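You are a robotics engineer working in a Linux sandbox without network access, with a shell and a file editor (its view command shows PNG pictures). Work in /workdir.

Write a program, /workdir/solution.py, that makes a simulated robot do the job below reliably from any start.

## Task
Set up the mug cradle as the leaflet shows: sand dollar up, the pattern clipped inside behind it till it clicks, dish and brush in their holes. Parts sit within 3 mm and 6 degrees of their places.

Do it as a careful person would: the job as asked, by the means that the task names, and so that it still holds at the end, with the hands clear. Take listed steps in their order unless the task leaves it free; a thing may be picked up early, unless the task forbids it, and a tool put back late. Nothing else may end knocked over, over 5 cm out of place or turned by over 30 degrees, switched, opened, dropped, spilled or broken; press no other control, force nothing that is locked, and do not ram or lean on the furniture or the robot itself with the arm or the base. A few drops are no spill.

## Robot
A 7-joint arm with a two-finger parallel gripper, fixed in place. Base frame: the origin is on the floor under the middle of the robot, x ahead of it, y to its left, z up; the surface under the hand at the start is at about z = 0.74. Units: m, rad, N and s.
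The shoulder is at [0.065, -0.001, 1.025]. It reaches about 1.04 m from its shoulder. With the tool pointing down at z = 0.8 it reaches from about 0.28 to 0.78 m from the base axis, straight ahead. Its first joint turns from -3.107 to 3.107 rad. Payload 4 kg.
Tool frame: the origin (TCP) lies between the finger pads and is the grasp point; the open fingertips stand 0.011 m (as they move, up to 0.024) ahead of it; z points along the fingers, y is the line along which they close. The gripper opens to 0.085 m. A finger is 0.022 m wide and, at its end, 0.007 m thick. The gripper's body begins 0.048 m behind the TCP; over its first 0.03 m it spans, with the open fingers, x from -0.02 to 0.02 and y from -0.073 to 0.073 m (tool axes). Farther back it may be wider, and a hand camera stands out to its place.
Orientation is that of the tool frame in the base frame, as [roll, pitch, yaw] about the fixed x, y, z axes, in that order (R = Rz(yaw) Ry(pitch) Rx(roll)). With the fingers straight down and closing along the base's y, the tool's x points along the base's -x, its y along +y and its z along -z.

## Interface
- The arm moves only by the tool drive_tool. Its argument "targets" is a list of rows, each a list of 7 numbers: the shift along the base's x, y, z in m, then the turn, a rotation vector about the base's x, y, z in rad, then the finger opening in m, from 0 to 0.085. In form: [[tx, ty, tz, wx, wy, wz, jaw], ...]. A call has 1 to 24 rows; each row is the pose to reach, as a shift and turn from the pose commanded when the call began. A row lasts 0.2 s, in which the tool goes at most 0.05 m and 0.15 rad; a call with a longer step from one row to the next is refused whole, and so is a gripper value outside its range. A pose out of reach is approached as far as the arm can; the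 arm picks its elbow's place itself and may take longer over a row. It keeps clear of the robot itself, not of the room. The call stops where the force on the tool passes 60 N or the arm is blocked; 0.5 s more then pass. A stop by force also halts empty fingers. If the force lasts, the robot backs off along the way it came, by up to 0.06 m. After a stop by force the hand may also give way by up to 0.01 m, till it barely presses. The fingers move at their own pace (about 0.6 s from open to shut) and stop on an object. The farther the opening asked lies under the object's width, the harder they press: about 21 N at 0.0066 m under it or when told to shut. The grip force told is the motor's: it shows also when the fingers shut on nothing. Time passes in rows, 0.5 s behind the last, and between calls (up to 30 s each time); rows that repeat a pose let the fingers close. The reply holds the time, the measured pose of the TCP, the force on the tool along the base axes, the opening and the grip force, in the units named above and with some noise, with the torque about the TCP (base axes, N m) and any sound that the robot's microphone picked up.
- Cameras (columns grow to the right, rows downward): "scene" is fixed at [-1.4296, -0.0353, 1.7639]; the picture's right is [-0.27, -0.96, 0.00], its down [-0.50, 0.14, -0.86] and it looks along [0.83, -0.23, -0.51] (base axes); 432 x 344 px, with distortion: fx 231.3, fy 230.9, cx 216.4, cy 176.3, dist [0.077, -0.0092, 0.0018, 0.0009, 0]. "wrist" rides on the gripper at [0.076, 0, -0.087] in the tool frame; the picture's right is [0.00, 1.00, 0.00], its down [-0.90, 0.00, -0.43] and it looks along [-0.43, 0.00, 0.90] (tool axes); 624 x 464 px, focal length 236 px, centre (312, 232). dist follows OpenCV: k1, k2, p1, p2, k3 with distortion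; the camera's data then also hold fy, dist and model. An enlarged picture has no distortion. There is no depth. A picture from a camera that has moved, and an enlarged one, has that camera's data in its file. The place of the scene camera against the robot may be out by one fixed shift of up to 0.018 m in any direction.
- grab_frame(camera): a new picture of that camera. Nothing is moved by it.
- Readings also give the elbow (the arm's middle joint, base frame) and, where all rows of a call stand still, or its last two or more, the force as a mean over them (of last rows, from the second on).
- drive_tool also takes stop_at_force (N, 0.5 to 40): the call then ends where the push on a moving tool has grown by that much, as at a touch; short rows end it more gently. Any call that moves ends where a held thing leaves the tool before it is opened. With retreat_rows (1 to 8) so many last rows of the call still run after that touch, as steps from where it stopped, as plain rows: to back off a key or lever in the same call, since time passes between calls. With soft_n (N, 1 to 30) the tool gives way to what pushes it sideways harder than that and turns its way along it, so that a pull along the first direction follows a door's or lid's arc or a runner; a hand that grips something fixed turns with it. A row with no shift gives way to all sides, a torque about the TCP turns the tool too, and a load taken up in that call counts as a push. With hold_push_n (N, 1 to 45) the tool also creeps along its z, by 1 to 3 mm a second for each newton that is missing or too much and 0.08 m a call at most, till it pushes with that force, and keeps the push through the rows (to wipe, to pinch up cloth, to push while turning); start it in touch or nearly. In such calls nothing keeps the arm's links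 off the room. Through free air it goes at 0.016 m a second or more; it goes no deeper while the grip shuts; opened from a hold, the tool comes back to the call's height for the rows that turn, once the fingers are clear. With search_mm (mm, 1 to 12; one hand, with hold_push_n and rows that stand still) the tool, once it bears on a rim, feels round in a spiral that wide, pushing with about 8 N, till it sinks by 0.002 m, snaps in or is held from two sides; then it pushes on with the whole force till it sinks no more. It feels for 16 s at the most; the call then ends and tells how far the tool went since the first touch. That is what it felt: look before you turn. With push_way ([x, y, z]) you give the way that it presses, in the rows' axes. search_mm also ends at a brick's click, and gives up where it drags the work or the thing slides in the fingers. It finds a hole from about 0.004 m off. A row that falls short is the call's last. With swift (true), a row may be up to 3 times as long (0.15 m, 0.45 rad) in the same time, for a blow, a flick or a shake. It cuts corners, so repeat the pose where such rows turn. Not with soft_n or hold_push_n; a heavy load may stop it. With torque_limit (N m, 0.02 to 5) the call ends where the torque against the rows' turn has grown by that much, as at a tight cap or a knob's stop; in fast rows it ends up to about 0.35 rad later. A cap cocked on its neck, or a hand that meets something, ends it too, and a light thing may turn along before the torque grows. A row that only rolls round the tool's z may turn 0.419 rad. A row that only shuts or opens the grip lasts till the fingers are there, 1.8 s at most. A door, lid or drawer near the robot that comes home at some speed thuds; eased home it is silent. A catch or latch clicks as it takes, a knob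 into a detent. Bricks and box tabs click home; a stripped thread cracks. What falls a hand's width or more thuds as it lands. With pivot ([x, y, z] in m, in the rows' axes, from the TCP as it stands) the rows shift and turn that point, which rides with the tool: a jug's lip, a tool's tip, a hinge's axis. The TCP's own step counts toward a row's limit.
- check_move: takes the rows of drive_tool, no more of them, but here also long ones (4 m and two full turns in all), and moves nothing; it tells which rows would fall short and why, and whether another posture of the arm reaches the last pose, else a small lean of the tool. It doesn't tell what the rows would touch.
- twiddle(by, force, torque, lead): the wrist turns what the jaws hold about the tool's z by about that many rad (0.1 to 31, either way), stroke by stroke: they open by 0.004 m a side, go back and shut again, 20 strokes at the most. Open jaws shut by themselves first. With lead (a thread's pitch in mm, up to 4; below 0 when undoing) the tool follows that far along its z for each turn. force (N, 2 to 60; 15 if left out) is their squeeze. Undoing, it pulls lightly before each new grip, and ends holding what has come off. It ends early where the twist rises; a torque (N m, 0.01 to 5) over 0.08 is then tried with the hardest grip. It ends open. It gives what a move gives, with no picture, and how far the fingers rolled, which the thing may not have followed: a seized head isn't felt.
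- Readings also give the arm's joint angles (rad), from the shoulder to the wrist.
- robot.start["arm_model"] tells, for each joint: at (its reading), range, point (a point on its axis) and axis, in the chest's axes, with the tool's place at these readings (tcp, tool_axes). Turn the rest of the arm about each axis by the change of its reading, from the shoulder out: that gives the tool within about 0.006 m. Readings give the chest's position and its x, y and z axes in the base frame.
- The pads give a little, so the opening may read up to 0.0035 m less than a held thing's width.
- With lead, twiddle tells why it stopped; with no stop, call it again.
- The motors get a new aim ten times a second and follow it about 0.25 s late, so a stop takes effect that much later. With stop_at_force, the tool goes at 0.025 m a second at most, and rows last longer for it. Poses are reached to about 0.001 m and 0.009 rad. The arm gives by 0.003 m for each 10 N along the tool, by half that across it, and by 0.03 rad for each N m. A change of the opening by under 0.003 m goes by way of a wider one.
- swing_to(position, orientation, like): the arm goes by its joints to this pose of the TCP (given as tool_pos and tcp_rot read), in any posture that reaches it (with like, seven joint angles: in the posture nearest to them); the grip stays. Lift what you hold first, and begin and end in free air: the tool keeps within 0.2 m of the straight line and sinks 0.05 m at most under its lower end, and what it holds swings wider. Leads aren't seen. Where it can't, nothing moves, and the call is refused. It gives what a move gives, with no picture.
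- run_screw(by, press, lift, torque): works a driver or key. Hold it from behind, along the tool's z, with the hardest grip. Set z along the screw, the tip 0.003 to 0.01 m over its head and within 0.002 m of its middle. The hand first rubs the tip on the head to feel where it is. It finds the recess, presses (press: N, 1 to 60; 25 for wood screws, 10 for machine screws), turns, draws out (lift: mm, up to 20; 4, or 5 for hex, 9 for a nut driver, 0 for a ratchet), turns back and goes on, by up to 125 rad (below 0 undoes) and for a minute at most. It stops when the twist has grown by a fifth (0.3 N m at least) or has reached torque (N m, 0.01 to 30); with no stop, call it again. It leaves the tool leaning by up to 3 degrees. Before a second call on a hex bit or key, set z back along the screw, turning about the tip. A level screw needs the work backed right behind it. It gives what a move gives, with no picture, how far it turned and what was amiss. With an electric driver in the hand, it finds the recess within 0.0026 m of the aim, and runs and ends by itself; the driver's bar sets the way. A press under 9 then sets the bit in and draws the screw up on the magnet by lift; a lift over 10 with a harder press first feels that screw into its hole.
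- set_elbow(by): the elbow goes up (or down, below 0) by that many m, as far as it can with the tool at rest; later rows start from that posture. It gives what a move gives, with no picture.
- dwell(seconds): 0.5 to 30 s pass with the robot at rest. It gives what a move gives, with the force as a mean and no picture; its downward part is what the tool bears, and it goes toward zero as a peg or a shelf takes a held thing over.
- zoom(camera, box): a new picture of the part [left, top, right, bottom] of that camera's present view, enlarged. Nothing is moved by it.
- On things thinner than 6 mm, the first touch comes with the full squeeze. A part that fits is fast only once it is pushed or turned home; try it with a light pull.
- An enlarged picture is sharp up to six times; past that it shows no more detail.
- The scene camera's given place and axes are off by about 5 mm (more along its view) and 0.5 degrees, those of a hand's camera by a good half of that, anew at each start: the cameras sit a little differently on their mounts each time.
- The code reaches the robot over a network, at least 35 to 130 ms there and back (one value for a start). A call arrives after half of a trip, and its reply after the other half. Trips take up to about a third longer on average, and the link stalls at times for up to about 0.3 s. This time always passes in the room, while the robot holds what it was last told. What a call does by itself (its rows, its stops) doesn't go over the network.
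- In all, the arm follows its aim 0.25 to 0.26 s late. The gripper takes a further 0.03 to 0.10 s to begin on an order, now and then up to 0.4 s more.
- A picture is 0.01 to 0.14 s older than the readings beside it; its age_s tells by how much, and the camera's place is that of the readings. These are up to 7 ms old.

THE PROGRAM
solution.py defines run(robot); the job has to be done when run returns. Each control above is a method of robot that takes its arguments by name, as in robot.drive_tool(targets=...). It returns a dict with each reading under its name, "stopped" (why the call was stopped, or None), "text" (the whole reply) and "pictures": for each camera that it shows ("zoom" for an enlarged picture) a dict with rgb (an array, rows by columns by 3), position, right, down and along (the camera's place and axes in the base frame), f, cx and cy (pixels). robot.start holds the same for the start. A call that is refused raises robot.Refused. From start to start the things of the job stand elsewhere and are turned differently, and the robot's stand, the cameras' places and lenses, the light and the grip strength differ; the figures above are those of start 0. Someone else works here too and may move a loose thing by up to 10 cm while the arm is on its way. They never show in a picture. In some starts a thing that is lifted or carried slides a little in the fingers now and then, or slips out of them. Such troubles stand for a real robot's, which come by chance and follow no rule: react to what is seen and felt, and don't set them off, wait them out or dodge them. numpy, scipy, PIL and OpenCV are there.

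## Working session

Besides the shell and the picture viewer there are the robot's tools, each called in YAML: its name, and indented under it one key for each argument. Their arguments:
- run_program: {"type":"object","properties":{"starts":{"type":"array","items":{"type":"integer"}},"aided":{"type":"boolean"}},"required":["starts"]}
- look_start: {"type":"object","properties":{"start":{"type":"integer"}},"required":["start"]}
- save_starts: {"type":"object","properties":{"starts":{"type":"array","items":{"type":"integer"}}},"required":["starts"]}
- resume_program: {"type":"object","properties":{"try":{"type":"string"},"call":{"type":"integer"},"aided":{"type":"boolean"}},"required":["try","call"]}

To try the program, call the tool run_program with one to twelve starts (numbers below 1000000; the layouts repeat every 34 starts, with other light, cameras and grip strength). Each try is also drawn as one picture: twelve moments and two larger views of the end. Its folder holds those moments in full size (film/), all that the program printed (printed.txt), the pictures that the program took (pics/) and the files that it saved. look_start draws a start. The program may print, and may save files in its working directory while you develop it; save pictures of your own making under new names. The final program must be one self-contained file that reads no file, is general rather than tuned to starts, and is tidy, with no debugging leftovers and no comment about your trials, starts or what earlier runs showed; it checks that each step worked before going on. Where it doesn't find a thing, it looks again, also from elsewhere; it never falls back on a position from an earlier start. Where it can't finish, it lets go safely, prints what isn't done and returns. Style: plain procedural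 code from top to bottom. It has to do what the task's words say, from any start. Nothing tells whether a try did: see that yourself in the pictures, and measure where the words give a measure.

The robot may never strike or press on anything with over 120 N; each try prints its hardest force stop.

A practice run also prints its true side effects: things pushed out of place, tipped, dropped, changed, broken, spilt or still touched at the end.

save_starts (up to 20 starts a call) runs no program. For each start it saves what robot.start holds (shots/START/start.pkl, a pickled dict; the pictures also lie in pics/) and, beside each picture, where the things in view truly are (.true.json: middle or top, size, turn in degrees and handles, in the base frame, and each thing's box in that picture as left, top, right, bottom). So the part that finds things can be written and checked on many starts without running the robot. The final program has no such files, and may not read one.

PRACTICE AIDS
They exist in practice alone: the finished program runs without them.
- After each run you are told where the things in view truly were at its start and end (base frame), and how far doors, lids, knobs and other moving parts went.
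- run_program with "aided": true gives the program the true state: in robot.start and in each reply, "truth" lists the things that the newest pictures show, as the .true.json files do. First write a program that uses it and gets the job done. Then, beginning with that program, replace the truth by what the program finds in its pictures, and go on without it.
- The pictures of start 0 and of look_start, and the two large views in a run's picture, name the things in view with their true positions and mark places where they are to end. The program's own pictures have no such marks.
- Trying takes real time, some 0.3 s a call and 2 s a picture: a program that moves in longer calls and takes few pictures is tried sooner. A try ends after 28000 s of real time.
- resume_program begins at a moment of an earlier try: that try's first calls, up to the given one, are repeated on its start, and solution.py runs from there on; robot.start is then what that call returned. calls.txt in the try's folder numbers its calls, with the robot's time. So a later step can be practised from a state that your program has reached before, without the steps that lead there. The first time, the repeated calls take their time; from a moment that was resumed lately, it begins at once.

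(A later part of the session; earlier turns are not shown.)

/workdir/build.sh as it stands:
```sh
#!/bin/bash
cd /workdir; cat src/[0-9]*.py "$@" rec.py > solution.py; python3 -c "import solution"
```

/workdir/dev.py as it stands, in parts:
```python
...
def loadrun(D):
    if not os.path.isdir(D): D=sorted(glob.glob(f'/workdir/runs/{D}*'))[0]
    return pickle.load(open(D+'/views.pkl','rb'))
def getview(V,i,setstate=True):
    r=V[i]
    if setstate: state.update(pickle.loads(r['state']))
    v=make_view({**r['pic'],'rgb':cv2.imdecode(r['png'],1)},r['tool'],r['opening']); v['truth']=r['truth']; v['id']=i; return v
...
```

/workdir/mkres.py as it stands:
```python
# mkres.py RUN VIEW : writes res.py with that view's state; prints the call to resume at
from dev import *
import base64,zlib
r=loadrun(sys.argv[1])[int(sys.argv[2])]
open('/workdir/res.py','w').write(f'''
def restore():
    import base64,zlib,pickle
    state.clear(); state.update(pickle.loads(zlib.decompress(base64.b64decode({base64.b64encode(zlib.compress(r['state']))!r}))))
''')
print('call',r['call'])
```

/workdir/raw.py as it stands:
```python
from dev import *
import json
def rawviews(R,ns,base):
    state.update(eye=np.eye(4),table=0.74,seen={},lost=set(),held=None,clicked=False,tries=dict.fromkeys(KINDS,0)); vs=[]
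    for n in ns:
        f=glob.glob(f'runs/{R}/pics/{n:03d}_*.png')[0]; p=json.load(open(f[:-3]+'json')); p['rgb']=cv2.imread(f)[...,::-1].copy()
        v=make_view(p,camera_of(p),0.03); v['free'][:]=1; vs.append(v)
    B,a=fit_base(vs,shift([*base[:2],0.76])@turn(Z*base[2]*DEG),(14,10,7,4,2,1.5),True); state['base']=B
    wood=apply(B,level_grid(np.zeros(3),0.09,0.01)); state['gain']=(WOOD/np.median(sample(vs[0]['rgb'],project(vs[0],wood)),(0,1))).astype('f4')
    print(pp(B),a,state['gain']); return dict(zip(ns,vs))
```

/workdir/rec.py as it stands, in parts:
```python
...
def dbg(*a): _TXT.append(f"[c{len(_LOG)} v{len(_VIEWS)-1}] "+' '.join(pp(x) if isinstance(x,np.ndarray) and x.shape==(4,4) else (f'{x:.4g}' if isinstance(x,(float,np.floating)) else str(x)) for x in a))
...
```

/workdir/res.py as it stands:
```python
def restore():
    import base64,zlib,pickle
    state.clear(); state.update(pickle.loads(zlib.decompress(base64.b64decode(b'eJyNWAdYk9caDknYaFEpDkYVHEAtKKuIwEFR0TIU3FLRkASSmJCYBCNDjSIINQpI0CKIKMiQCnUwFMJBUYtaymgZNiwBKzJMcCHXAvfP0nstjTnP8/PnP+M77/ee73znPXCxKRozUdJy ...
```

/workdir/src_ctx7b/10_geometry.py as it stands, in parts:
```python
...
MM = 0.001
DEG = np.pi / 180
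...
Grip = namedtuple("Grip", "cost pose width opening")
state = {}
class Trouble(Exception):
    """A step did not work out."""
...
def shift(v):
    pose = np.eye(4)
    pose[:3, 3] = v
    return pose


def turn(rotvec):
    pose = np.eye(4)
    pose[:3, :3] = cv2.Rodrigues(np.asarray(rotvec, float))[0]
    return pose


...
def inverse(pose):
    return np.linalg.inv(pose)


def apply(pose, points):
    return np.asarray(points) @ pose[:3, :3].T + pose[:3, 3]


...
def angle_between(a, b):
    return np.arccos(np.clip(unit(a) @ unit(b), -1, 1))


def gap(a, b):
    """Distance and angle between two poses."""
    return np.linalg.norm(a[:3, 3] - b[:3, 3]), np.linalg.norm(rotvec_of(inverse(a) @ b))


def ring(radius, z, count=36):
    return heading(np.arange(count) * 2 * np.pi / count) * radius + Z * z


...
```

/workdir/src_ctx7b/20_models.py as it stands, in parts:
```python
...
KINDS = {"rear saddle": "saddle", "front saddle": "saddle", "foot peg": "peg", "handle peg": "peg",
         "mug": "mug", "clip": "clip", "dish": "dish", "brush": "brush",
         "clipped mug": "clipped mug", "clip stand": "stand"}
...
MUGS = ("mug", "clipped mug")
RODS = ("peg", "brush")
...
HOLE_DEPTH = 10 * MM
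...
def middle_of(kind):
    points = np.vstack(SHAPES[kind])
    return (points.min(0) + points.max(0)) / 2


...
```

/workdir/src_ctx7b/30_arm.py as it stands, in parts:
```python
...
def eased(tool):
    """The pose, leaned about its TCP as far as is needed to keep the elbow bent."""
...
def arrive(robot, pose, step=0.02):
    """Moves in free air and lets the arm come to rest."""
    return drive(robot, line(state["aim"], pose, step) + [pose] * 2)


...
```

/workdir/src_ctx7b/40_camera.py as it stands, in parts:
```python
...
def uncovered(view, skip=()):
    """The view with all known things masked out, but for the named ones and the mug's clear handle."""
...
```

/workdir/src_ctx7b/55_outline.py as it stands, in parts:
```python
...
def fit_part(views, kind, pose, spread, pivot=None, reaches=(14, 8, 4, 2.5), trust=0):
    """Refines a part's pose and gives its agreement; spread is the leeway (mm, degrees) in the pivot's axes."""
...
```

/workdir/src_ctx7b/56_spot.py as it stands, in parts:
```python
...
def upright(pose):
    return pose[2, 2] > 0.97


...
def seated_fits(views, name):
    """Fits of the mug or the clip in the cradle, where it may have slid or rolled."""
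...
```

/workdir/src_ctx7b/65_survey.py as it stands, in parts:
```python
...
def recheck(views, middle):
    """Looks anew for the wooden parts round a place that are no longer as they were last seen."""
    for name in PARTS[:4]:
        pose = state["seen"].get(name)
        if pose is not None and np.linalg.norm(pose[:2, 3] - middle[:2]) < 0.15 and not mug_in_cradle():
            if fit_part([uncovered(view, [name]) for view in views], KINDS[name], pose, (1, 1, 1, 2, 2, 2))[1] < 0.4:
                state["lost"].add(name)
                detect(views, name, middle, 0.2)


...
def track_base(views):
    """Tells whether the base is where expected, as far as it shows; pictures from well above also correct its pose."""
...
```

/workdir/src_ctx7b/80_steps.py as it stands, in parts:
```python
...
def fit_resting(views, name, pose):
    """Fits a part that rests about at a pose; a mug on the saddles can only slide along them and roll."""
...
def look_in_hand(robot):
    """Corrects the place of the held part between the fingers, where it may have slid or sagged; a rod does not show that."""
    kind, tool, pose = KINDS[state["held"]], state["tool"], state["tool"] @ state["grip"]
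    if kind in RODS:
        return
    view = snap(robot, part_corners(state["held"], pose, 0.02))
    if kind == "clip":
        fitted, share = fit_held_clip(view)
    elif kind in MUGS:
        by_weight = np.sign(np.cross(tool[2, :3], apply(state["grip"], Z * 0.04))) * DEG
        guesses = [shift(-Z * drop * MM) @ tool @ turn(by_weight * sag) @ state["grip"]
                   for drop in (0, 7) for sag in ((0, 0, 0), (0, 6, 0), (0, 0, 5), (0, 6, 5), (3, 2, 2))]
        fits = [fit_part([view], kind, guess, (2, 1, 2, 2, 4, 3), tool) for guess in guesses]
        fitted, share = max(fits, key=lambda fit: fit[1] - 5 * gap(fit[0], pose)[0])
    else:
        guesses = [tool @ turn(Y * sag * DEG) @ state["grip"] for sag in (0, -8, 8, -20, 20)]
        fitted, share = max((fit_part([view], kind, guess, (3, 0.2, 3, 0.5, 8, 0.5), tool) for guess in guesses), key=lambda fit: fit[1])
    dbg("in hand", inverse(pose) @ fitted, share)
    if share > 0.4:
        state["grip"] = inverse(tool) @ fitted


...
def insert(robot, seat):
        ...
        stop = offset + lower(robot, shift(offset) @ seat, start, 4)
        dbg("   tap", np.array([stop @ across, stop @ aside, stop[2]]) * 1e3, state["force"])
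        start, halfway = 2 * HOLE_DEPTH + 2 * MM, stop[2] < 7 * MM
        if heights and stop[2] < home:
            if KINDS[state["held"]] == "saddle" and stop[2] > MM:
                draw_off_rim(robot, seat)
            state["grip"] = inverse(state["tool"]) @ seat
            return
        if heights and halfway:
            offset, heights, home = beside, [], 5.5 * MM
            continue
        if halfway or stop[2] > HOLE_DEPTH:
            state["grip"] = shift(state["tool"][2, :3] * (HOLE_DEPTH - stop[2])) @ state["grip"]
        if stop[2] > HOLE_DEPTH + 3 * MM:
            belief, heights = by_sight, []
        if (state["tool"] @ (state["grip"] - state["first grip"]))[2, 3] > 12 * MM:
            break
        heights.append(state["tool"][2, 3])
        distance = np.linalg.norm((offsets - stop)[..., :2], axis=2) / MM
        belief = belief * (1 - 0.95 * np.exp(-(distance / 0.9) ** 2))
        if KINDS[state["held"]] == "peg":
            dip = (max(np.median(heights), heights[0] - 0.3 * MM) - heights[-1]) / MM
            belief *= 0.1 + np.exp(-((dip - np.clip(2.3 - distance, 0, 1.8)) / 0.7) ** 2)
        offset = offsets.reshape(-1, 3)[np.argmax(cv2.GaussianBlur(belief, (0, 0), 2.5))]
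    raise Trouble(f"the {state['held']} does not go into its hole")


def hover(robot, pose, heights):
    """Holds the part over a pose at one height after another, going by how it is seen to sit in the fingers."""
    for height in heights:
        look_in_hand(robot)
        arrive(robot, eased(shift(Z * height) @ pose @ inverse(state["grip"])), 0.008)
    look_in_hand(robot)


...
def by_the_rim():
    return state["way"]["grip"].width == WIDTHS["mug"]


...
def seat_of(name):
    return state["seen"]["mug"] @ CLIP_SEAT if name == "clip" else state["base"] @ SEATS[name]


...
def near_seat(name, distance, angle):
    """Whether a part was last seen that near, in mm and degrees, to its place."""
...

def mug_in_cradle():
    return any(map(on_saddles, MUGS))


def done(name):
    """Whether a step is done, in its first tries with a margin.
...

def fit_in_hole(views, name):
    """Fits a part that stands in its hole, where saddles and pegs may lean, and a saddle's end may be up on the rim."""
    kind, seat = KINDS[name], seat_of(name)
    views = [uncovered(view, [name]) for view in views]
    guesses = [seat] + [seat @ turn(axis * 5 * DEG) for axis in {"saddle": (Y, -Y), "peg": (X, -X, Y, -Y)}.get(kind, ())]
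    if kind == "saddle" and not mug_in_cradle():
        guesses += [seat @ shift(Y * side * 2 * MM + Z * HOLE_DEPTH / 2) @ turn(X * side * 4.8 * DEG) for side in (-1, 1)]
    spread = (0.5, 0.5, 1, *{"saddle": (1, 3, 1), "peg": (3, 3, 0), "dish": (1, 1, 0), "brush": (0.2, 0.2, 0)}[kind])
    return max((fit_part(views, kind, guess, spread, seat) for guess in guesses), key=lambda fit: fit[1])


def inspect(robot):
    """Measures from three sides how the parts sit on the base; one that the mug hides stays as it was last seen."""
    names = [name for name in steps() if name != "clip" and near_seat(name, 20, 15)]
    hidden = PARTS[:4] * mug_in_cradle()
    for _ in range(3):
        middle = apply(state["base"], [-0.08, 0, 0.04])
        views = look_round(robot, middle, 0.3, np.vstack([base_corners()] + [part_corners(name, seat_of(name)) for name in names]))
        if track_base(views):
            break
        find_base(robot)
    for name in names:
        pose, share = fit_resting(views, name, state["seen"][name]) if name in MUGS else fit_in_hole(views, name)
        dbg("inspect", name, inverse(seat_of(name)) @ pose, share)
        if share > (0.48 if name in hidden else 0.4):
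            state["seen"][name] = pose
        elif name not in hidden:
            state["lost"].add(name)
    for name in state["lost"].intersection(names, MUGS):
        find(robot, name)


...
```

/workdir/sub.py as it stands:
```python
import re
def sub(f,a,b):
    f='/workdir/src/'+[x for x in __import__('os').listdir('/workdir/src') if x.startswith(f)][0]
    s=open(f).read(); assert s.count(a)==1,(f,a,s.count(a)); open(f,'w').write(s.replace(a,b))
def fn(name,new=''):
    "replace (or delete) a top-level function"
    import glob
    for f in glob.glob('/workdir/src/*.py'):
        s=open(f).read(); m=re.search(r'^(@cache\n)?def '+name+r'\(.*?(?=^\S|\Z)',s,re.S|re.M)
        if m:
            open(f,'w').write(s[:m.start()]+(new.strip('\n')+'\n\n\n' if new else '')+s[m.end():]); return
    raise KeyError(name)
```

```bash
cd /workdir; cat > e.py <<'EOF'
from sub import *
sub('80','''        guesses = [shift(-Z * drop * MM) @ tool @ turn(by_weight * sag) @ state["grip"]
                   for drop in (0, 7) for sag in ((0, 0, 0), (0, 6, 0), (0, 0, 5), (0, 6, 5), (3, 2, 2))]
''','''        sags = [(0, pitch, roll) for pitch in (0, 6) for roll in (0, 5)] + [(3, pitch, 2) for pitch in (2, 14, 22, 30, 38)]
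        guesses = [shift(-Z * drop * MM) @ tool @ turn(by_weight * sag) @ state["grip"] for drop in (0, 7) for sag in sags]
''')
sub('80','''        arrive(robot, eased(shift(Z * height) @ pose @ inverse(state["grip"])), 0.008)
''','''        tool = shift(Z * height) @ pose @ inverse(state["grip"])
        if gap(tool, eased(tool))[1] > 8.5 * DEG:
            raise Trouble(f"the {state['held']} has turned too far in the fingers")
        arrive(robot, eased(tool), 0.008)
''')
fn('mug_in_cradle','''
def mug_in_cradle():
    """Whether the mug was last seen over the saddles, however badly it lay there."""
    return any(gap(state["seen"][name], seat_of(name)) @ np.array([1, 0.05]) < 0.06 for name in MUGS if name in state["seen"])
''')
fn('fit_in_hole','''
def fit_in_hole(views, name):
    """Fits a part that stands in its hole: saddles and pegs may lean, saddles and dish may have one side up on the rim."""
    kind, seat = KINDS[name], seat_of(name)
    views = [uncovered(view, [name]) for view in views]
    guesses = [seat] + [seat @ turn(axis * 5 * DEG) for axis in {"saddle": (Y, -Y), "peg": (X, -X, Y, -Y)}.get(kind, ())]
    if kind == "saddle" and not mug_in_cradle():
        guesses += [seat @ shift(Y * side * 2 * MM + Z * HOLE_DEPTH / 2) @ turn(X * side * 4.8 * DEG) for side in (-1, 1)]
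    if kind == "dish":
        guesses += [seat @ shift(side * 4 * MM + Z * HOLE_DEPTH / 2) @ turn(np.cross(side, Z) * 12 * DEG) for side in ring(1, 0, 8)]
    spread = {"saddle": (0.5, 0.5, 1, 1, 3, 1), "peg": (0.5, 0.5, 1, 3, 3, 0),
              "dish": (1, 1, 1, 3, 3, 0), "brush": (0.5, 0.5, 1, 0.2, 0.2, 0)}[kind]
    return max((fit_part(views, kind, guess, spread, seat) for guess in guesses), key=lambda fit: fit[1])


def fit_on_saddles(views, name):
    """Fits the mug as it should rest, or else as it may have sunk in between the saddles."""
    pose, share = fit_resting(views, name, state["seen"][name])
    others = seated_fits(views, name) if share < 0.8 else []
    return max([(pose, share)] + [fit for fit in others if fit[1] > share + 0.15], key=lambda fit: fit[1])
''')
sub('80','''fit_resting(views, name, state["seen"][name]) if name in MUGS else fit_in_hole''','''fit_on_saddles(views, name) if name in MUGS else fit_in_hole''')
EOF
python3 e.py; cat > t.py <<'EOF'
from raw import *
ns=sorted(int(os.path.basename(f)[:3]) for f in glob.glob('runs/050_start157/pics/*zoom.png'))
V=rawviews('050_start157',ns[3:8]+ns[-14:],(0.423,0.451,-45)); state['seen']['clipped mug']=seat_of('mug'); ims=[]
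for g in (ns[-3:],ns[-11:-8]):
    vs=[V[i] for i in g]; P,s=fit_in_hole(vs,'dish'); dbg(g,inverse(seat_of('dish'))@P,s)
E=[];L=[];B=[]
for R in sorted(glob.glob('runs/04[5679]_*')):
    V=loadrun(R)
    for i,r in enumerate(V):
        if 'hover' in r['who']:
            state.update(pickle.loads(r['state'])); t=shift(Z*0.016)@state['base']@state['way']['end']@inverse(state['grip']); a=gap(t,eased(t))[1]/DEG
            if a>2.5: L.append((R[5:],state['held'][:3],round(a)))
    vs=[getview(V,i) for i in range(len(V)-3,len(V))]
    if near_seat('brush',20,15):
        track_base.__globals__['dbg']=lambda *a:0; track_base(vs)
        for n,A in (('dish',E),('brush',B)):
            P,s=fit_in_hole(vs,n); S=seat_of(n); A.append([np.linalg.norm(apply(P-S,middle_of(n)))*1e3,angle_between(P[:3,2],Z)/DEG,s])
print(L); print(len(E),np.percentile(E,[0,10,50,90,100],axis=0).T,np.percentile(B,[0,10,50,90,100],axis=0).T)
EOF
python3 t.py; grep -h -A14 "PLAN dish" runs/04[4-9]*/dbg.txt runs/051*/dbg.txt | grep tap | sed 's/.*tap \[//; s/\].*//' | awk '{print int($3+0.5)}' | sort -n | uniq -c | tr -s ' ' | tr '\n' ';'
```

```text
[423.6 451.7 759.9] [  0.  -0. -45.] 0.6384411835458264 [1.24 1.24 1.23]
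    [314, 317, 319] [-4.   1.2  6. ] [ 3.5 12.8 -0.3] 0.992
    [283, 285, 287] [-3.9  1.2  6. ] [ 3.5 12.8 -0.3] 0.988
[('045_start122', 'cli', 9)]
45 [[0.13 0.5  0.75 1.22 1.54]
 [0.06 0.12 0.35 1.09 5.33]
 [0.91 0.97 1.   1.   1.  ]] [[0.33 0.49 0.84 1.19 1.75]
 [0.02 0.06 0.15 0.25 0.33]
 [0.64 0.69 0.77 0.82 0.85]]
 55 0; 2 1; 5 5; 3 6; 1 9; 62 10; 4 11; 1 12; 2 13; 2 14; 1 16;
```

```bash
cd /workdir; cat > e.py <<'EOF'
from sub import *
sub('80','''        if gap(tool, eased(tool))[1] > 8.5 * DEG:
            raise Trouble(f"the {state['held']} has turned too far in the fingers")''','''        if by_the_rim() and not upright(pose) and gap(tool, eased(tool))[1] > 7.5 * DEG:
            raise Trouble("the mug has turned too far in the fingers")''')
sub('80','''    spread = {"saddle": (0.5, 0.5, 1, 1, 3, 1), "peg": (0.5, 0.5, 1, 3, 3, 0),
              "dish": (1, 1, 1, 3, 3, 0), "brush": (0.5, 0.5, 1, 0.2, 0.2, 0)}[kind]
''','''    spread = (0.5, 0.5, 1, *{"saddle": (1, 3, 1), "peg": (3, 3, 0), "dish": (1, 1, 0), "brush": (0.2, 0.2, 0)}[kind])
''')
sub('80','ring(1, 0, 8)]','ring(1, 0, 16)]')
sub('80','''        if heights and halfway:
            offset, heights, home = beside, [], 5.5 * MM
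            continue
''','''        distance = np.linalg.norm((offsets - stop)[..., :2], axis=2) / MM
        missed = 1 - 0.95 * np.exp(-(distance / 0.9) ** 2)
        if heights and halfway:
            offset, heights, home = beside, [], min(home + 1.5 * MM, 5.5 * MM)
            belief = belief if KINDS[state["held"]] in RODS else belief * missed
            continue
''')
sub('80','''        distance = np.linalg.norm((offsets - stop)[..., :2], axis=2) / MM
        belief = belief * (1 - 0.95 * np.exp(-(distance / 0.9) ** 2))
''','''        belief = belief * missed
''')
EOF
python3 e.py; python3 t.py; python3 mkres.py 051_start164 53; cat > x.py <<'EOF'

def survey(robot):
    keep={k:state[k] for k in ('tool','joints','opening','force','aim')}
    restore(); state.update(keep); state['jaw']=0; state.pop('first picture',None); state['tries']['mug']=0
    state['way']['grip']=Grip(**vars(state['way']['grip']))
EOF
./build.sh res.py x.py
```

```text
[423.6 451.7 759.9] [  0.  -0. -45.] 0.6384411835458264 [1.24 1.24 1.23]
    [314, 317, 319] [-3.9  1.2  6. ] [ 3.7 12.4  0.3] 0.992
    [283, 285, 287] [-3.9  0.1  5.6] [ 0.5 12.5  0.1] 0.972
[('045_start122', 'cli', 9)]
45 [[0.12 0.47 0.72 1.09 1.36]
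 [0.03 0.12 0.4  0.67 1.1 ]
 [0.91 0.97 1.   1.   1.  ]] [[0.33 0.49 0.84 1.19 1.75]
 [0.02 0.06 0.15 0.25 0.33]
 [0.64 0.69 0.77 0.82 0.85]]
call 184
```

resume_program:
  try: "050_start164"
  call: 160
  aided: true

```text
start 164: the program ran to its end; ended at 677 s after 176 calls; force stops 0; side effects: none; picture: runs/052_start164/film.png
truly, at the start (base frame, m): cradle base middle [0.447, 0.361, 0.75], turned 48.0 degrees; notched saddle middle [0.111, 0.66, 0.779], turned -36.0 degrees; red peg middle [0.186, 0.533, 0.787], turned -36.0 degrees; notched saddle middle [0.16, 0.625, 0.779], turned -36.0 degrees; red peg middle [0.256, 0.63, 0.787], turned -36.0 degrees; frosted glass mug middle [0.624, 0.233, 0.805], turned -137.0 degrees; paint dish middle [0.564, 0.099, 0.77], turned -43.0 degrees; chubby blue brush middle [0.634, 0.042, 0.821], turned -43.0 degrees; pattern clip middle [0.753, 0.193, 0.816], turned -43.0 degrees; cradle parts board middle [0.168, 0.619, 0.749], turned -36.0 degrees
truly, at the end (base frame, m): cradle base middle [0.447, 0.361, 0.75], turned 48.0 degrees; notched saddle middle [0.456, 0.352, 0.783], turned -132.0 degrees; red peg middle [0.377, 0.399, 0.791], turned -68.0 degrees; notched saddle middle [0.421, 0.314, 0.783], turned -132.0 degrees; red peg middle [0.394, 0.284, 0.791], turned -84.0 degrees; frosted glass mug middle [0.416, 0.338, 0.837], turned -42.0 degrees; paint dish middle [0.542, 0.393, 0.762], turned -95.0 degrees; chubby blue brush middle [0.468, 0.473, 0.825], turned 26.0 degrees; pattern clip middle [0.444, 0.339, 0.889], turned -42.0 degrees; mug board middle [0.626, 0.165, 0.789], turned -43.0 degrees
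Trouble: the mug has turned too far in the fingers.
Trouble: the mug has turned too far in the fingers.
The cradle is set up.
```

```bash
cd /workdir; grep -v -E "travel|track|saddle|peg" runs/052*/dbg.txt | cut -c1-130 | head -26; python3 sm.py 052 | cut -c1-230
```

```text
[c5 v1] in hand [ -8.2 -48.2   7.1] [-23.3   2.5  -4.3] 0.9444
[c5 v1] TROUBLE the mug has turned too far in the fingers
[c7 v2] in hand [ 0.4 -1.8 -0.2] [-1.5 -0.5 -1.4] 0.9444
[c7 v2] TROUBLE the mug has turned too far in the fingers
[c7 v2]    ! ['out of reach, approached as far as the arm can: row 9 (row 9: joint 6 at its end (1 is at the shoulder); short by 0
[c10 v2]    ! ['out of reach, approached as far as the arm can: row 1']
[c12 v3] in hand [-15.1   0.2 -12.7] [0.2 8.4 4. ] 0.7826
[c14 v4] in hand [-2.8  1.4  0.2] [1.2 2.2 0.4] 0.9
[c16 v5] in hand [-2.   0.9  0.8] [0.4 1.  1.4] 0.8986
[c19 v5]    set down [ 1.1  -0.01 -1.6 ] [ 0.9  1.5 -3.2]
[c27 v8] detect mug [608.4 219.3 757.6] [-0.1 -0.2 32. ] 0.9917
[c27 v8] PLAN mug False 3.156 [-52.9  15.1  98.3] [-170.1  -59.6 -108.6] [ 0.86  0.94 -0.    1.29  0.91  1.55 -2.44] [ 0.72  1.   
[c29 v9] look at mug [ 0.2  0.1 -0. ] [-0. -0. -0.] 1
[c32 v10] look at mug [-0.3  0.4  0. ] [0. 0. 0.] 0.9157
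[c34 v10] gripped 0.0061 [0.35 0.58 0.15]
[c39 v12] in hand [ 0.5 -2.   0.6] [-0.1 -1.3 -3.4] 0.8676
[c41 v13] in hand [-0.2  0.1 -0.3] [ 0.   0.3 -1.5] 1
[c43 v14] in hand [-0.5  0.3  0.1] [ 0.1  0.2 -0. ] 1
[c46 v14]    set down [-0.24  0.26  0.3 ] [-0.6 -0.2 -2.2]
[c55 v17] inspect mug [0.  0.1 2.4] [-0.   0.   2.8] 0.976
[c55 v17]    ! ['out of reach, approached as far as the arm can: row 1']
[c62 v20] detect clip [752.3 191.1 837.8] [ -6.3  -0.2 -42.7] 0.8647
[c62 v20] PLAN clip False 7.28 [  0.  -15.1  21.7] [-180.  -68.   90.] [-0.03  0.79 -0.    1.66 -1.78  0.75  2.36] [ 0.73  1.1   0
[c63 v20]    ! ['out of reach, approached as far as the arm can: row 1']
[c65 v21] look at clip [-0.1 -0.3 -0. ] [-0.  0. -0.] 0.9244
[c68 v22] look at clip [-0.2  0.2  0. ] [ 0.  -0.   0.1] 0.8436
052_start164 <c5 v1 mug has turned too far in > <c7 v2 mug has turned too far in > m c p s d2 b2 Fmax 4@9
      st0 pt0 st0 pt0 mug(-37.8,7.6)t83 dt0 bt0 clip(-18.4,-12.5)t83
```

```bash
cd /workdir && ls && cat build.sh && cat mkfinal.py && wc -l src/*
```

```text
build.sh
cal0.py
cal1.py
clip.pkl
clipcases.pkl
clipfit.py
dev.py
drop.py
e.py
ev.py
exp1.py
exp2.py
exp3.py
exp4.py
exp5.py
exp6.py
exp7.py
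exp8.py
exp9.py
expa.py
expc.py
final_v1.py
k0.txt
k1.txt
kin.py
lg.sh
lib0.py
meas.py
mkfinal.py
mkres.py
mont.py
mugcases.pkl
mugcases.py
mugfit.py
pics
pm.py
raw.py
rec.py
res.py
runs
sag.py
sag2.py
sag3.py
sag4.py
sag5.py
shots
show.py
sm.py
solution.py
src
src_ctx3
src_ctx4
src_ctx4b
src_ctx5a
src_ctx5b
src_ctx6a
src_ctx7a
src_ctx7b
src_old
start0
sub.py
t.py
t2.py
t3.py
t4.py
tm.py
truth.py
x.py
#!/bin/bash
cd /workdir; cat src/[0-9]*.py "$@" rec.py > solution.py; python3 -c "import solution"
import glob,re
s=''.join(open(f).read() for f in sorted(glob.glob('/workdir/src/[0-9]*.py')))
s=re.sub(r'^ *for pose, share in sorted\(fits, key=lambda f: -f\[1\]\)\[:1\]:\n','',s,flags=re.M)
s=re.sub(r'^ *dbg\(.*\)\n','',s,flags=re.M)
s=s.rstrip('\n')+'\n'
assert 'dbg' not in s
open('/workdir/solution.py','w').write(s)
  108 src/10_geometry.py
  116 src/20_models.py
  162 src/30_arm.py
  156 src/40_camera.py
   77 src/50_base.py
  127 src/55_outline.py
  173 src/56_spot.py
  152 src/60_travel.py
  182 src/65_survey.py
  219 src/70_grips.py
  542 src/80_steps.py
 2014 total
```

```bash
cd /workdir && cat src/80_steps*
```

```text
# ---------------------------------------------------------------- picking and placing

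def fit_resting(views, name, pose):
    """Fits a part that rests about at a pose; a mug on the saddles can only slide along them and roll."""
    kind = KINDS[name]
    views = [uncovered(view, [name, "clip stand", *(("mug", "clip") if name in ("mug", "clip") else ())]) for view in views]
    if on_saddles(name):
        return fit_part(views, kind, pose, (0.6, 0.3, 4, 0.3, 0.3, 3), pose, trust=0.5)
    spin = 3 if kind not in MUGS and (SYMMETRY[kind] <= 2 or pose[2, 2] < 0.7) else 0
    return fit_part(views, kind, pose, (3, 3, 0, 0, 0, spin), shift(apply(pose, marks(kind)[0].mean(0))))


def look_at_part(robot, name, pose):
    """The corrected pose of a resting part, or None where it is not seen there."""
    fitted, share = fit_resting([snap(robot, part_corners(name, pose))], name, pose)
    dbg("look at", name, inverse(pose) @ fitted, share)
    return fitted if share > 0.4 and gap(pose, fitted)[0] < (0.012 if share > 0.7 else 0.006) else None


def come_over(robot, tool, joints):
    """Travels to a pose in a posture like the given one."""
    tool = eased(tool)
    joints = solve_joints(tool, joints)
    if joints is not None:
        travel(robot, tool, joints)
        raise_elbow(robot)
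    if gap(state["tool"], tool) @ np.array([1, 0.1]) > 0.01:
        raise Trouble("the place is out of reach")


def back_off(robot, kind, pose):
    start = state["aim"]
    first, second = way_out(kind, pose, start)
    drive(robot, line(start, first, 0.008) + line(first, second, 0.02) + [second] * 2)


def close_in(robot, name, pose, grip):
    """Brings the open fingers round a part and shuts them; gives the part's pose, or None where that fails."""
    arrive(robot, way_out(KINDS[name], pose, pose @ grip.pose)[0], 0.015)
    if grip.opening - grip.width < 0.015:
        pose = look_at_part(robot, name, pose)
    if pose is None or (feel(robot, true_aim(pose @ grip.pose)) and gap(state["tool"], pose @ grip.pose)[0] > 3 * MM):
        return None
    if KINDS[name] not in RODS or not upright(pose):
        pose = look_at_part(robot, name, pose)
    if pose is not None:
        move(robot, true_aim(pose @ grip.pose))
        set_jaw(robot, 0)
        dbg("gripped", state["opening"], state["force"])
        if abs(state["opening"] - grip.width + MM) < 3 * MM:
            return pose
        set_jaw(robot, grip.opening)
    return None


def take(robot, name, way):
    """Takes hold of a part, checking by sight and by touch that it is where it was."""
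    kind, pose, grip = KINDS[name], way["start"], way["grip"]
    state["jaw"] = grip.opening
    state["misses"].append(pose @ grip.pose)
    come_over(robot, way_out(kind, pose, pose @ grip.pose)[1], way["start joints"])
    seen = look_at_part(robot, name, pose)
    if seen is not None:
        seen = close_in(robot, name, seen, grip)
        if seen is None:
            back_off(robot, kind, pose)
    if seen is None:
        state["lost"].add(name)
        raise Trouble(f"the {name} is not where it was")
    held = inverse(state["tool"]) @ seen
    state.update(held=name, way=way, grip=shift(-Y * (held @ grip.pose)[1, 3]) @ held, origin=seen, boards=np.zeros((0, 3)))
    state["first grip"] = state["grip"]
    del state["seen"][name], state["misses"][-1]


def fit_held_clip(view):
    """Fits the clip in the fingers, from which it can only droop or slide out; a pose that hides the card proves little."""
    taken, hinge, best = state["tool"] @ state["first grip"], shift(Z * 28 * MM), (-np.inf, None, 0)
    for droop, slip in np.ndindex(6, 2):
        guess = taken @ hinge @ turn(X * droop * 3 * DEG) @ inverse(hinge) @ shift(-Z * slip * 4 * MM)
        pivot = guess @ frame(Z * 9 * MM, towards_camera(view, guess, Z * 9 * MM), X)
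        pose, share = fit_part([view], "clip", guess, (0.3, 2, 0, 1, 0.3, 0.3), pivot, (8, 4, 2.5))
        edges = sum(match["visible"] for match in match_part(view, "clip", pose, 4, 0))
        sag = rotvec_of(inverse(taken) @ pose)[0] / DEG
        best = max(best, ((share - 0.7) * edges - max(sag, -4 * sag) - 5 * slip, pose, share), key=lambda fit: fit[0])
    return best[1:]


def look_in_hand(robot):
    """Corrects the place of the held part between the fingers, where it may have slid or sagged; a rod does not show that."""
    kind, tool, pose = KINDS[state["held"]], state["tool"], state["tool"] @ state["grip"]
    if kind in RODS:
        return
    view = snap(robot, part_corners(state["held"], pose, 0.02))
    if kind == "clip":
        fitted, share = fit_held_clip(view)
    elif kind in MUGS:
        by_weight = np.sign(np.cross(tool[2, :3], apply(state["grip"], Z * 0.04))) * DEG
        sags = [(0, pitch, roll) for pitch in (0, 6) for roll in (0, 5)] + [(3, pitch, 2) for pitch in (2, 14, 22, 30, 38)]
        guesses = [shift(-Z * drop * MM) @ tool @ turn(by_weight * sag) @ state["grip"] for drop in (0, 7) for sag in sags]
        fits = [fit_part([view], kind, guess, (2, 1, 2, 2, 4, 3), tool) for guess in guesses]
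        fitted, share = max(fits, key=lambda fit: fit[1] - 5 * gap(fit[0], pose)[0])
    else:
        guesses = [tool @ turn(Y * sag * DEG) @ state["grip"] for sag in (0, -8, 8, -20, 20)]
        fitted, share = max((fit_part([view], kind, guess, (3, 0.2, 3, 0.5, 8, 0.5), tool) for guess in guesses), key=lambda fit: fit[1])
    dbg("in hand", inverse(pose) @ fitted, share)
    if share > 0.4:
        state["grip"] = inverse(tool) @ fitted


def lift(robot):
    low, high = shift(Z * 0.016) @ state["aim"], eased(shift(Z * 0.07) @ state["aim"])
    drive(robot, line(state["aim"], low, 0.004) + line(low, high, 0.018))


def carry(robot, way):
    """Takes the held part to its first stop over the seat, following the base if that has been moved."""
    lift(robot)
    for _ in range(3):
        seat = state["base"] @ way["end"]
        come_over(robot, way_in(KINDS[state["held"]], seat, seat @ inverse(state["grip"]))[1], way["end joints"])
        if not over_base(seat) or track_base([snap(robot, base_corners())]):
            return
        find_base(robot)
    raise Trouble("the cradle base does not stay in its place")


def lower(robot, pose, start, force):
    """Lowers the held part from that high over a pose until it bears; gives where it stopped, from the pose."""
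    tool = pose @ inverse(state["grip"])
    top = true_aim(eased(shift(Z * start) @ tool))
    risen = shift(Z * max(top[2, 3] - state["aim"][2, 3], 0)) @ state["aim"]
    drive(robot, line(state["aim"], risen, 0.004) + line(risen, top, 0.004))
    feel(robot, true_aim(eased(shift(Z * (start - MM)) @ tool)), force)
    feel(robot, true_aim(shift(-Z * 0.005) @ tool), force, 0.0017)
    return (state["tool"] @ state["grip"] - pose)[:3, 3]


def draw_off_rim(robot, seat):
    """Draws a saddle along its slot towards the gripped end, in case the other end has stayed up on the rim."""
    way = seat[:3, 1] * np.sign(apply(inverse(seat), state["tool"][:3, 3])[1])
    arrive(robot, shift(Z * 3 * MM) @ state["aim"])
    feel(robot, shift(way * 9 * MM) @ state["aim"], 2.5, 0.0008)
    dbg("   drawn", apply(inverse(seat), (state["tool"] @ state["grip"])[:3, 3]) * 1e3)
    feel(robot, shift(-Z * 9 * MM) @ state["aim"], 4, 0.0017)
    dbg("   drawn", apply(inverse(seat), (state["tool"] @ state["grip"])[:3, 3]) * 1e3)


def insert(robot, seat):
    """Feels the held part into its hole, trying after each touch on the rim where the hole is then likeliest.

    A touch beside the hole levels the part and tells how far it has slid in the fingers: it comes first, and again
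    where the part sinks only halfway. Where a peg touches a little lower, its chamfer has dipped into the hole close by.
    """
    across = unit(np.cross(state["tool"][:3, 1], Z))
    aside = np.cross(Z, across)
    offsets, beside = level_grid(np.zeros(3), 9 * MM, 0.25 * MM), aside * 5 * MM
    by_sight = (1 + (offsets @ across / (2.2 * MM)) ** 2) ** -1.5 * (1 + (offsets @ aside / (1.1 * MM)) ** 2) ** -2.5
    belief, offset, start, heights, home = by_sight, beside, 0.045, [], 2.5 * MM
    for _ in range(32):
        stop = offset + lower(robot, shift(offset) @ seat, start, 4)
        dbg("   tap", np.array([stop @ across, stop @ aside, stop[2]]) * 1e3, state["force"])
        start, halfway = 2 * HOLE_DEPTH + 2 * MM, stop[2] < 7 * MM
        if heights and stop[2] < home:
            if KINDS[state["held"]] == "saddle" and stop[2] > MM:
                draw_off_rim(robot, seat)
            state["grip"] = inverse(state["tool"]) @ seat
            return
        distance = np.linalg.norm((offsets - stop)[..., :2], axis=2) / MM
        missed = 1 - 0.95 * np.exp(-(distance / 0.9) ** 2)
        if heights and halfway:
            offset, heights, home = beside, [], min(home + 1.5 * MM, 5.5 * MM)
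            belief = belief if KINDS[state["held"]] in RODS else belief * missed
            continue
        if halfway or stop[2] > HOLE_DEPTH:
            state["grip"] = shift(state["tool"][2, :3] * (HOLE_DEPTH - stop[2])) @ state["grip"]
        if stop[2] > HOLE_DEPTH + 3 * MM:
            belief, heights = by_sight, []
        if (state["tool"] @ (state["grip"] - state["first grip"]))[2, 3] > 12 * MM:
            break
        heights.append(state["tool"][2, 3])
        belief = belief * missed
        if KINDS[state["held"]] == "peg":
            dip = (max(np.median(heights), heights[0] - 0.3 * MM) - heights[-1]) / MM
            belief *= 0.1 + np.exp(-((dip - np.clip(2.3 - distance, 0, 1.8)) / 0.7) ** 2)
        offset = offsets.reshape(-1, 3)[np.argmax(cv2.GaussianBlur(belief, (0, 0), 2.5))]
    raise Trouble(f"the {state['held']} does not go into its hole")


def hover(robot, pose, heights):
    """Holds the part over a pose at one height after another, going by how it is seen to sit in the fingers."""
    for height in heights:
        look_in_hand(robot)
        tool = shift(Z * height) @ pose @ inverse(state["grip"])
        if by_the_rim() and not upright(pose) and gap(tool, eased(tool))[1] > 7.5 * DEG:
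            raise Trouble("the mug has turned too far in the fingers")
        arrive(robot, eased(tool), 0.008)
    look_in_hand(robot)


def set_down(robot, pose, force):
    """Lowers the held part till it bears in the given pose."""
    hover(robot, pose, (0.016, 0.012))
    stop = lower(robot, pose, 0.008, force)
    dbg("   set down", stop @ state["base"][:3, :3] * 1e3, state["force"])
    if stop[2] > 8 * MM:
        raise Trouble(f"the {state['held']} does not come down into its place")
    state["grip"] = inverse(state["tool"]) @ pose


def by_the_rim():
    return state["way"]["grip"].width == WIDTHS["mug"]


def release(robot):
    name, pose = state["held"], state["tool"] @ state["grip"]
    state["held"], state["seen"][name] = None, pose
    set_jaw(robot, min(state["opening"] + (0.01 if by_the_rim() else 0.02), WIDE))
    back_off(robot, KINDS[name], pose)


def push_clip(robot, seat, grip, first, limit):
    """Pushes the clip along the mug till it clicks or the force is at the limit; tells whether it bore on the wall.

    It bears down twice as hard as it pushes, or the mug would slide. The first stroke is that many mm long.
    """
    def at(down, depth):
        return seat @ shift(np.array([0, down, -depth]) * MM) @ grip

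    down, depth = first + 1, first - 1
    while True:
        drive(robot, line(state["aim"], at(down, depth), 0.0031) + [at(down, depth)] * 3)
        _, bearing_down, pushing = state["force"] @ seat[:3, :3] * [1, -1, 1]
        dbg("   push", depth, down, bearing_down, pushing, apply(inverse(seat), (state["tool"] @ inverse(grip))[:3, 3]) * 1e3)
        if state["clicked"] or max(pushing, bearing_down / 2 - 1.5, depth - 6) > limit or down > 8 + bearing_down:
            break
        share = np.clip(0.4 + (2 * pushing - bearing_down) / 9, 0.1, 0.9)
        down, depth = down + 3 * share, depth + 3 * (1 - share)
    bore = bearing_down > 3 or state["clicked"]
    move(robot, at(-1, depth - 0.6 * pushing) if bore else at(down, -17), 0.0025)
    return bore


def look_at_mug(robot):
    mug = look_at_part(robot, "mug", state["seen"]["mug"])
    if mug is None:
        state["lost"].add("mug")
        raise Trouble("the mug is not where it was")
    state["seen"]["mug"] = mug


def hang_clip(robot):
    """Slides the card into the mug until the clip's leg is felt to bear on the outside of the wall."""
    for higher in (0, 1.5 * MM, 3 * MM):
        if state["clicked"]:
            return
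        look_in_hand(robot)
        for stop, low in ((1, 5 * MM), (0, 0)):
            look_at_mug(robot)
            seat = seat_of("clip") @ shift(-Y * higher)
            arrive(robot, way_in("clip", seat, seat @ shift(Y * low) @ CLIP_ENTRY @ inverse(state["grip"]))[stop], 0.01)
        look_in_hand(robot)
        grip = inverse(state["grip"])
        move(robot, seat @ shift(Z * 3 * MM) @ CLIP_ENTRY @ grip, 0.002)
        if push_clip(robot, seat, grip, 0.5, 3):
            return
        for stop, step in zip(way_in("clip", seat, seat @ CLIP_ENTRY @ grip), (0.003, 0.008)):
            arrive(robot, stop, step)
    raise Trouble("the clip does not go onto the rim")


def click_clip(robot):
    """Pushes the hanging clip home with the shut fingertips, which also pushes the mug back a little."""
    seat = seat_of("clip")
    way = plan("clip", seat, seat, pushes())
    if way["cost"] == np.inf:
        raise Trouble("the clip is out of the fingertips' reach")
    push = way["grip"].pose
    dbg("PLAN push", way["cost"], push, way["start joints"])
    come_over(robot, way_out("clip", seat, seat @ push)[1], way["start joints"])
    look_at_mug(robot)
    seat = seat_of("clip")
    if look_at_part(robot, "clip", seat) is None:
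        find(robot, "clip")
        raise Trouble("the clip does not hang straight on the rim")
    state["jaw"] = 0
    ready = seat @ push @ shift(-Z * 0.012)
    arrive(robot, ready)
    move(robot, ready @ shift(Z * 0.009), 0.003)
    push_clip(robot, seat, push, 8, 16)
    move(robot, ready, 0.003)
    state["jaw"] = OPENINGS["clip"]
    back_off(robot, "clip", seat)
    state["seen"]["mug"] = state["seen"]["mug"] @ shift(-Z * 3 * MM)
    look_at_mug(robot)
    state["seen"]["clip"] = seat_of("clip")
    if not state["clicked"]:
        find(robot, "clip")
        raise Trouble("the clip does not click")


# ---------------------------------------------------------------- checking the work

def seat_of(name):
    return state["seen"]["mug"] @ CLIP_SEAT if name == "clip" else state["base"] @ SEATS[name]


def nearest_seat(name, pose):
    return min(likenesses(KINDS[name], seat_of(name)), key=lambda twin: gap(twin, pose)[1])


def near_seat(name, distance, angle):
    """Whether a part was last seen that near, in mm and degrees, to its place."""
    if name in state["lost"] or name not in state["seen"]:
        return False
    kind, pose = KINDS[name], state["seen"][name]
    seat = nearest_seat(name, pose)
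    turned = gap(seat, pose)[1] if SYMMETRY[kind] <= 2 else angle_between(seat[:3, 2], pose[:3, 2])
    return np.linalg.norm(apply(pose - seat, middle_of(kind))) < distance * MM and turned < angle * DEG


def on_saddles(name):
    return name in MUGS and near_seat(name, 20, 15)


def mug_in_cradle():
    """Whether the mug was last seen over the saddles, however badly it lay there."""
    return any(gap(state["seen"][name], seat_of(name)) @ np.array([1, 0.05]) < 0.06 for name in MUGS if name in state["seen"])


def done(name):
    """Whether a step is done, in its first tries with a margin.

    Saddles that lean under the mug are righted by bedding it anew; pegs that it has pushed over wait for that.
    """
    distance, angle = (2, 3.7) if state["tries"][name] < 3 else (2.9, 5.5)
    if name == "mug":
        return near_seat(name, distance + 0.6, angle) or (on_saddles(name) and near_seat("clip", 8, 15))
    if name == "clipped mug":
        return near_seat(name, distance - 0.2, angle) and all(near_seat(saddle, distance + 0.4, angle) for saddle in PARTS[:2])
    if name in PARTS[:4] and mug_in_cradle() and (KINDS[name] == "saddle" or not done("clipped mug")):
        return True
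    return name != "clip" and near_seat(name, distance, angle)


def steps():
    """The leaflet's steps; mug and clip count as one thing for as long as the clip is fast."""
    seen, lost = state["seen"], state["lost"]
    old, new = MUGS if state["clicked"] else MUGS[::-1]
    if old in seen:
        seen[new] = seen.pop(old)
        seen["clip"] = seen[new] @ CLIP_SEAT
        if old in lost:
            lost ^= {old, new}
    if not state["clicked"]:
        return PARTS
    seen.pop("clip", None)
    return [*PARTS[:4], "clipped mug", *PARTS[6:]]


def fit_in_hole(views, name):
    """Fits a part that stands in its hole: saddles and pegs may lean, saddles and dish may have one side up on the rim."""
    kind, seat = KINDS[name], seat_of(name)
    views = [uncovered(view, [name]) for view in views]
    guesses = [seat] + [seat @ turn(axis * 5 * DEG) for axis in {"saddle": (Y, -Y), "peg": (X, -X, Y, -Y)}.get(kind, ())]
    if kind == "saddle" and not mug_in_cradle():
        guesses += [seat @ shift(Y * side * 2 * MM + Z * HOLE_DEPTH / 2) @ turn(X * side * 4.8 * DEG) for side in (-1, 1)]
    if kind == "dish":
        guesses += [seat @ shift(side * 4 * MM + Z * HOLE_DEPTH / 2) @ turn(np.cross(side, Z) * 12 * DEG) for side in ring(1, 0, 16)]
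    spread = (0.5, 0.5, 1, *{"saddle": (1, 3, 1), "peg": (3, 3, 0), "dish": (1, 1, 0), "brush": (0.2, 0.2, 0)}[kind])
    return max((fit_part(views, kind, guess, spread, seat) for guess in guesses), key=lambda fit: fit[1])


def fit_on_saddles(views, name):
    """Fits the mug as it should rest, or else as it may have sunk in between the saddles."""
    pose, share = fit_resting(views, name, state["seen"][name])
    others = seated_fits(views, name) if share < 0.8 else []
    return max([(pose, share)] + [fit for fit in others if fit[1] > share + 0.15], key=lambda fit: fit[1])


def inspect(robot):
    """Measures from three sides how the parts sit on the base; one that the mug hides stays as it was last seen."""
    names = [name for name in steps() if name != "clip" and near_seat(name, 20, 15)]
    hidden = PARTS[:4] * mug_in_cradle()
    for _ in range(3):
        middle = apply(state["base"], [-0.08, 0, 0.04])
        views = look_round(robot, middle, 0.3, np.vstack([base_corners()] + [part_corners(name, seat_of(name)) for name in names]))
        if track_base(views):
            break
        find_base(robot)
    for name in names:
        pose, share = fit_on_saddles(views, name) if name in MUGS else fit_in_hole(views, name)
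        dbg("inspect", name, inverse(seat_of(name)) @ pose, share)
        if share > (0.48 if name in hidden else 0.4):
            state["seen"][name] = pose
        elif name not in hidden:
            state["lost"].add(name)
    for name in state["lost"].intersection(names, MUGS):
        find(robot, name)


def slide(robot, name, touch, step, joints):
    """Sets the shut fingertips on a fallen part and draws it along."""
    dbg("SLIDE", touch, step * 1e3)
    state["jaw"] = 0
    come_over(robot, shift(Z * 0.07) @ touch, joints)
    arrive(robot, shift(Z * 0.014) @ touch, 0.012)
    if feel(robot, shift(-Z * 0.005) @ touch, 2.5, 0.0017):
        move(robot, shift(-Z * 2.3 * MM) @ state["aim"])
        dbg("  pressing", state["force"])
        feel(robot, shift(step) @ state["aim"], 12)
        dbg("  slid", state["force"])
        state["seen"][name] = shift(step) @ state["seen"][name]
    lift(robot)
    study(robot, name)


def fetch(robot, name):
    """Takes hold of a part with a grip that suits the place where it is to go."""
    if name == "clip" or not near_seat(name, 20, 15) and (name in ("mug", "brush") or not upright(state["seen"][name])):
        study(robot, name)
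        if name == "clip":
            note_clip_stand()
        elif name == "mug":
            state["cleared"].append(state["seen"][name][:3, 3])
        elif KINDS[name] in ("saddle", "peg", "brush") and not upright(state["seen"][name]) and (way := plan_slide(name)):
            slide(robot, name, *way)
    way = choose_way(name, seat_of(name))
    dbg("PLAN", name, way["stopover"], way["cost"], way["grip"].pose, way["start joints"], way["end joints"])
    take(robot, name, way)


def straighten(robot, name):
    """Pushes a peg that leans in its hole upright with the side of the shut fingers."""
    joints, (end, beside, over) = plan_nudge(name)
    dbg("PLAN straighten", 0, end)
    state["jaw"] = 0
    come_over(robot, over, joints)
    arrive(robot, beside, 0.012)
    feel(robot, true_aim(end), 4, 0.002)
    drive(robot, line(state["aim"], beside, 0.005) + line(beside, over, 0.02))
    state["seen"][name] = seat_of(name)


def deliver(robot, name):
    """Brings the held part to its place and lets it go."""
    way = state["way"]
    if name == "clip" and state["clicked"]:
        return release(robot)
    if name in (*MUGS, "clip") and gap(state["tool"] @ state["grip"], seat_of(name))[0] < 0.03:
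        arrive(robot, shift(seat_of(name)[:3, 2] * 0.005 if name == "clip" else Z * 0.014) @ state["aim"], 0.004)
    else:
        carry(robot, way)
    end = state["base"] @ way["end"]
    if way["stopover"]:
        set_down(robot, end, 2.5)
    elif name == "clip":
        hang_clip(robot)
    elif name in MUGS:
        set_down(robot, end, 6 if by_the_rim() else 3)
    else:
        if KINDS[name] == "saddle" and not upright(state["origin"]):
            hover(robot, end, (0.04, 0.03))
        insert(robot, end)
    release(robot)


def install(robot, name):
    """One try at a step of the leaflet; a clip that hangs on the rim but is not fast is hung anew every other time."""
    if name in state["lost"]:
        find(robot, name)
    hung = name == "clip" and not state["held"] and near_seat(name, 4, 3) and state["tries"][name] % 2 == 0
    if KINDS[name] == "peg" and mug_in_cradle() and near_seat(name, 8, 15):
        straighten(robot, name)
    elif not done(name) and not hung:
        if not state["held"]:
            fetch(robot, name)
        deliver(robot, name)
        if state["way"]["stopover"]:
            return
    if name == "clip" and not state["clicked"]:
        click_clip(robot)
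    inspect(robot)


def put_back(robot):
    """Sets the held part down where it was taken from."""
    origin = state["origin"]
    lift(robot)
    come_over(robot, shift(Z * 0.08) @ origin @ inverse(state["grip"]), state["way"]["start joints"])
    if state["held"] == "clip":
        hover(robot, origin @ shift(Y * 8 * MM), (0.075, 0.016))
    if upright(origin) and state["held"] in HOLES and 3 * MM < origin[2, 3] - state["table"] < 14 * MM:
        insert(robot, origin)
    else:
        set_down(robot, origin, 3)
    release(robot)


def let_go(robot):
    """Leaves the hand empty and clear of the work."""
    if state["held"]:
        feel(robot, shift(-Z * 0.3) @ state["aim"], 3)
        release(robot)
    lift(robot)


def attempt(robot, action, *arguments):
    """Runs an action and tells whether it went through."""
    try:
        action(robot, *arguments)
    except (Trouble, robot.Refused) as trouble:
        dbg("TROUBLE", trouble)
        print(f"Trouble: {trouble}.")
        return False
    return True


def open_steps():
    return [name for name in steps() if not done(name)]


def next_step():
    """The first open step, passing over those that are nearly right and have had all their tries."""
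    names = [name for name in open_steps() if state["tries"][name] < MOST_TRIES or not near_seat(name, 6, 10)]
    name = state["held"] or next(iter(names), None)
    return name if name and state["tries"][name] < MOST_TRIES else None


def run(robot):
    begin(robot)
    if any(attempt(robot, survey) for _ in range(3)):
        for name in sorted(state["lost"]):
            attempt(robot, find, name)
        while name := next_step():
            state["tries"][name] += 1
            if not attempt(robot, install, name) and state["held"] and state["tries"][name] % 2 == 0:
                attempt(robot, put_back)
    attempt(robot, let_go)
    print(f"Not done: {', '.join(open_steps())}." if open_steps() else "The cradle is set up.")
```

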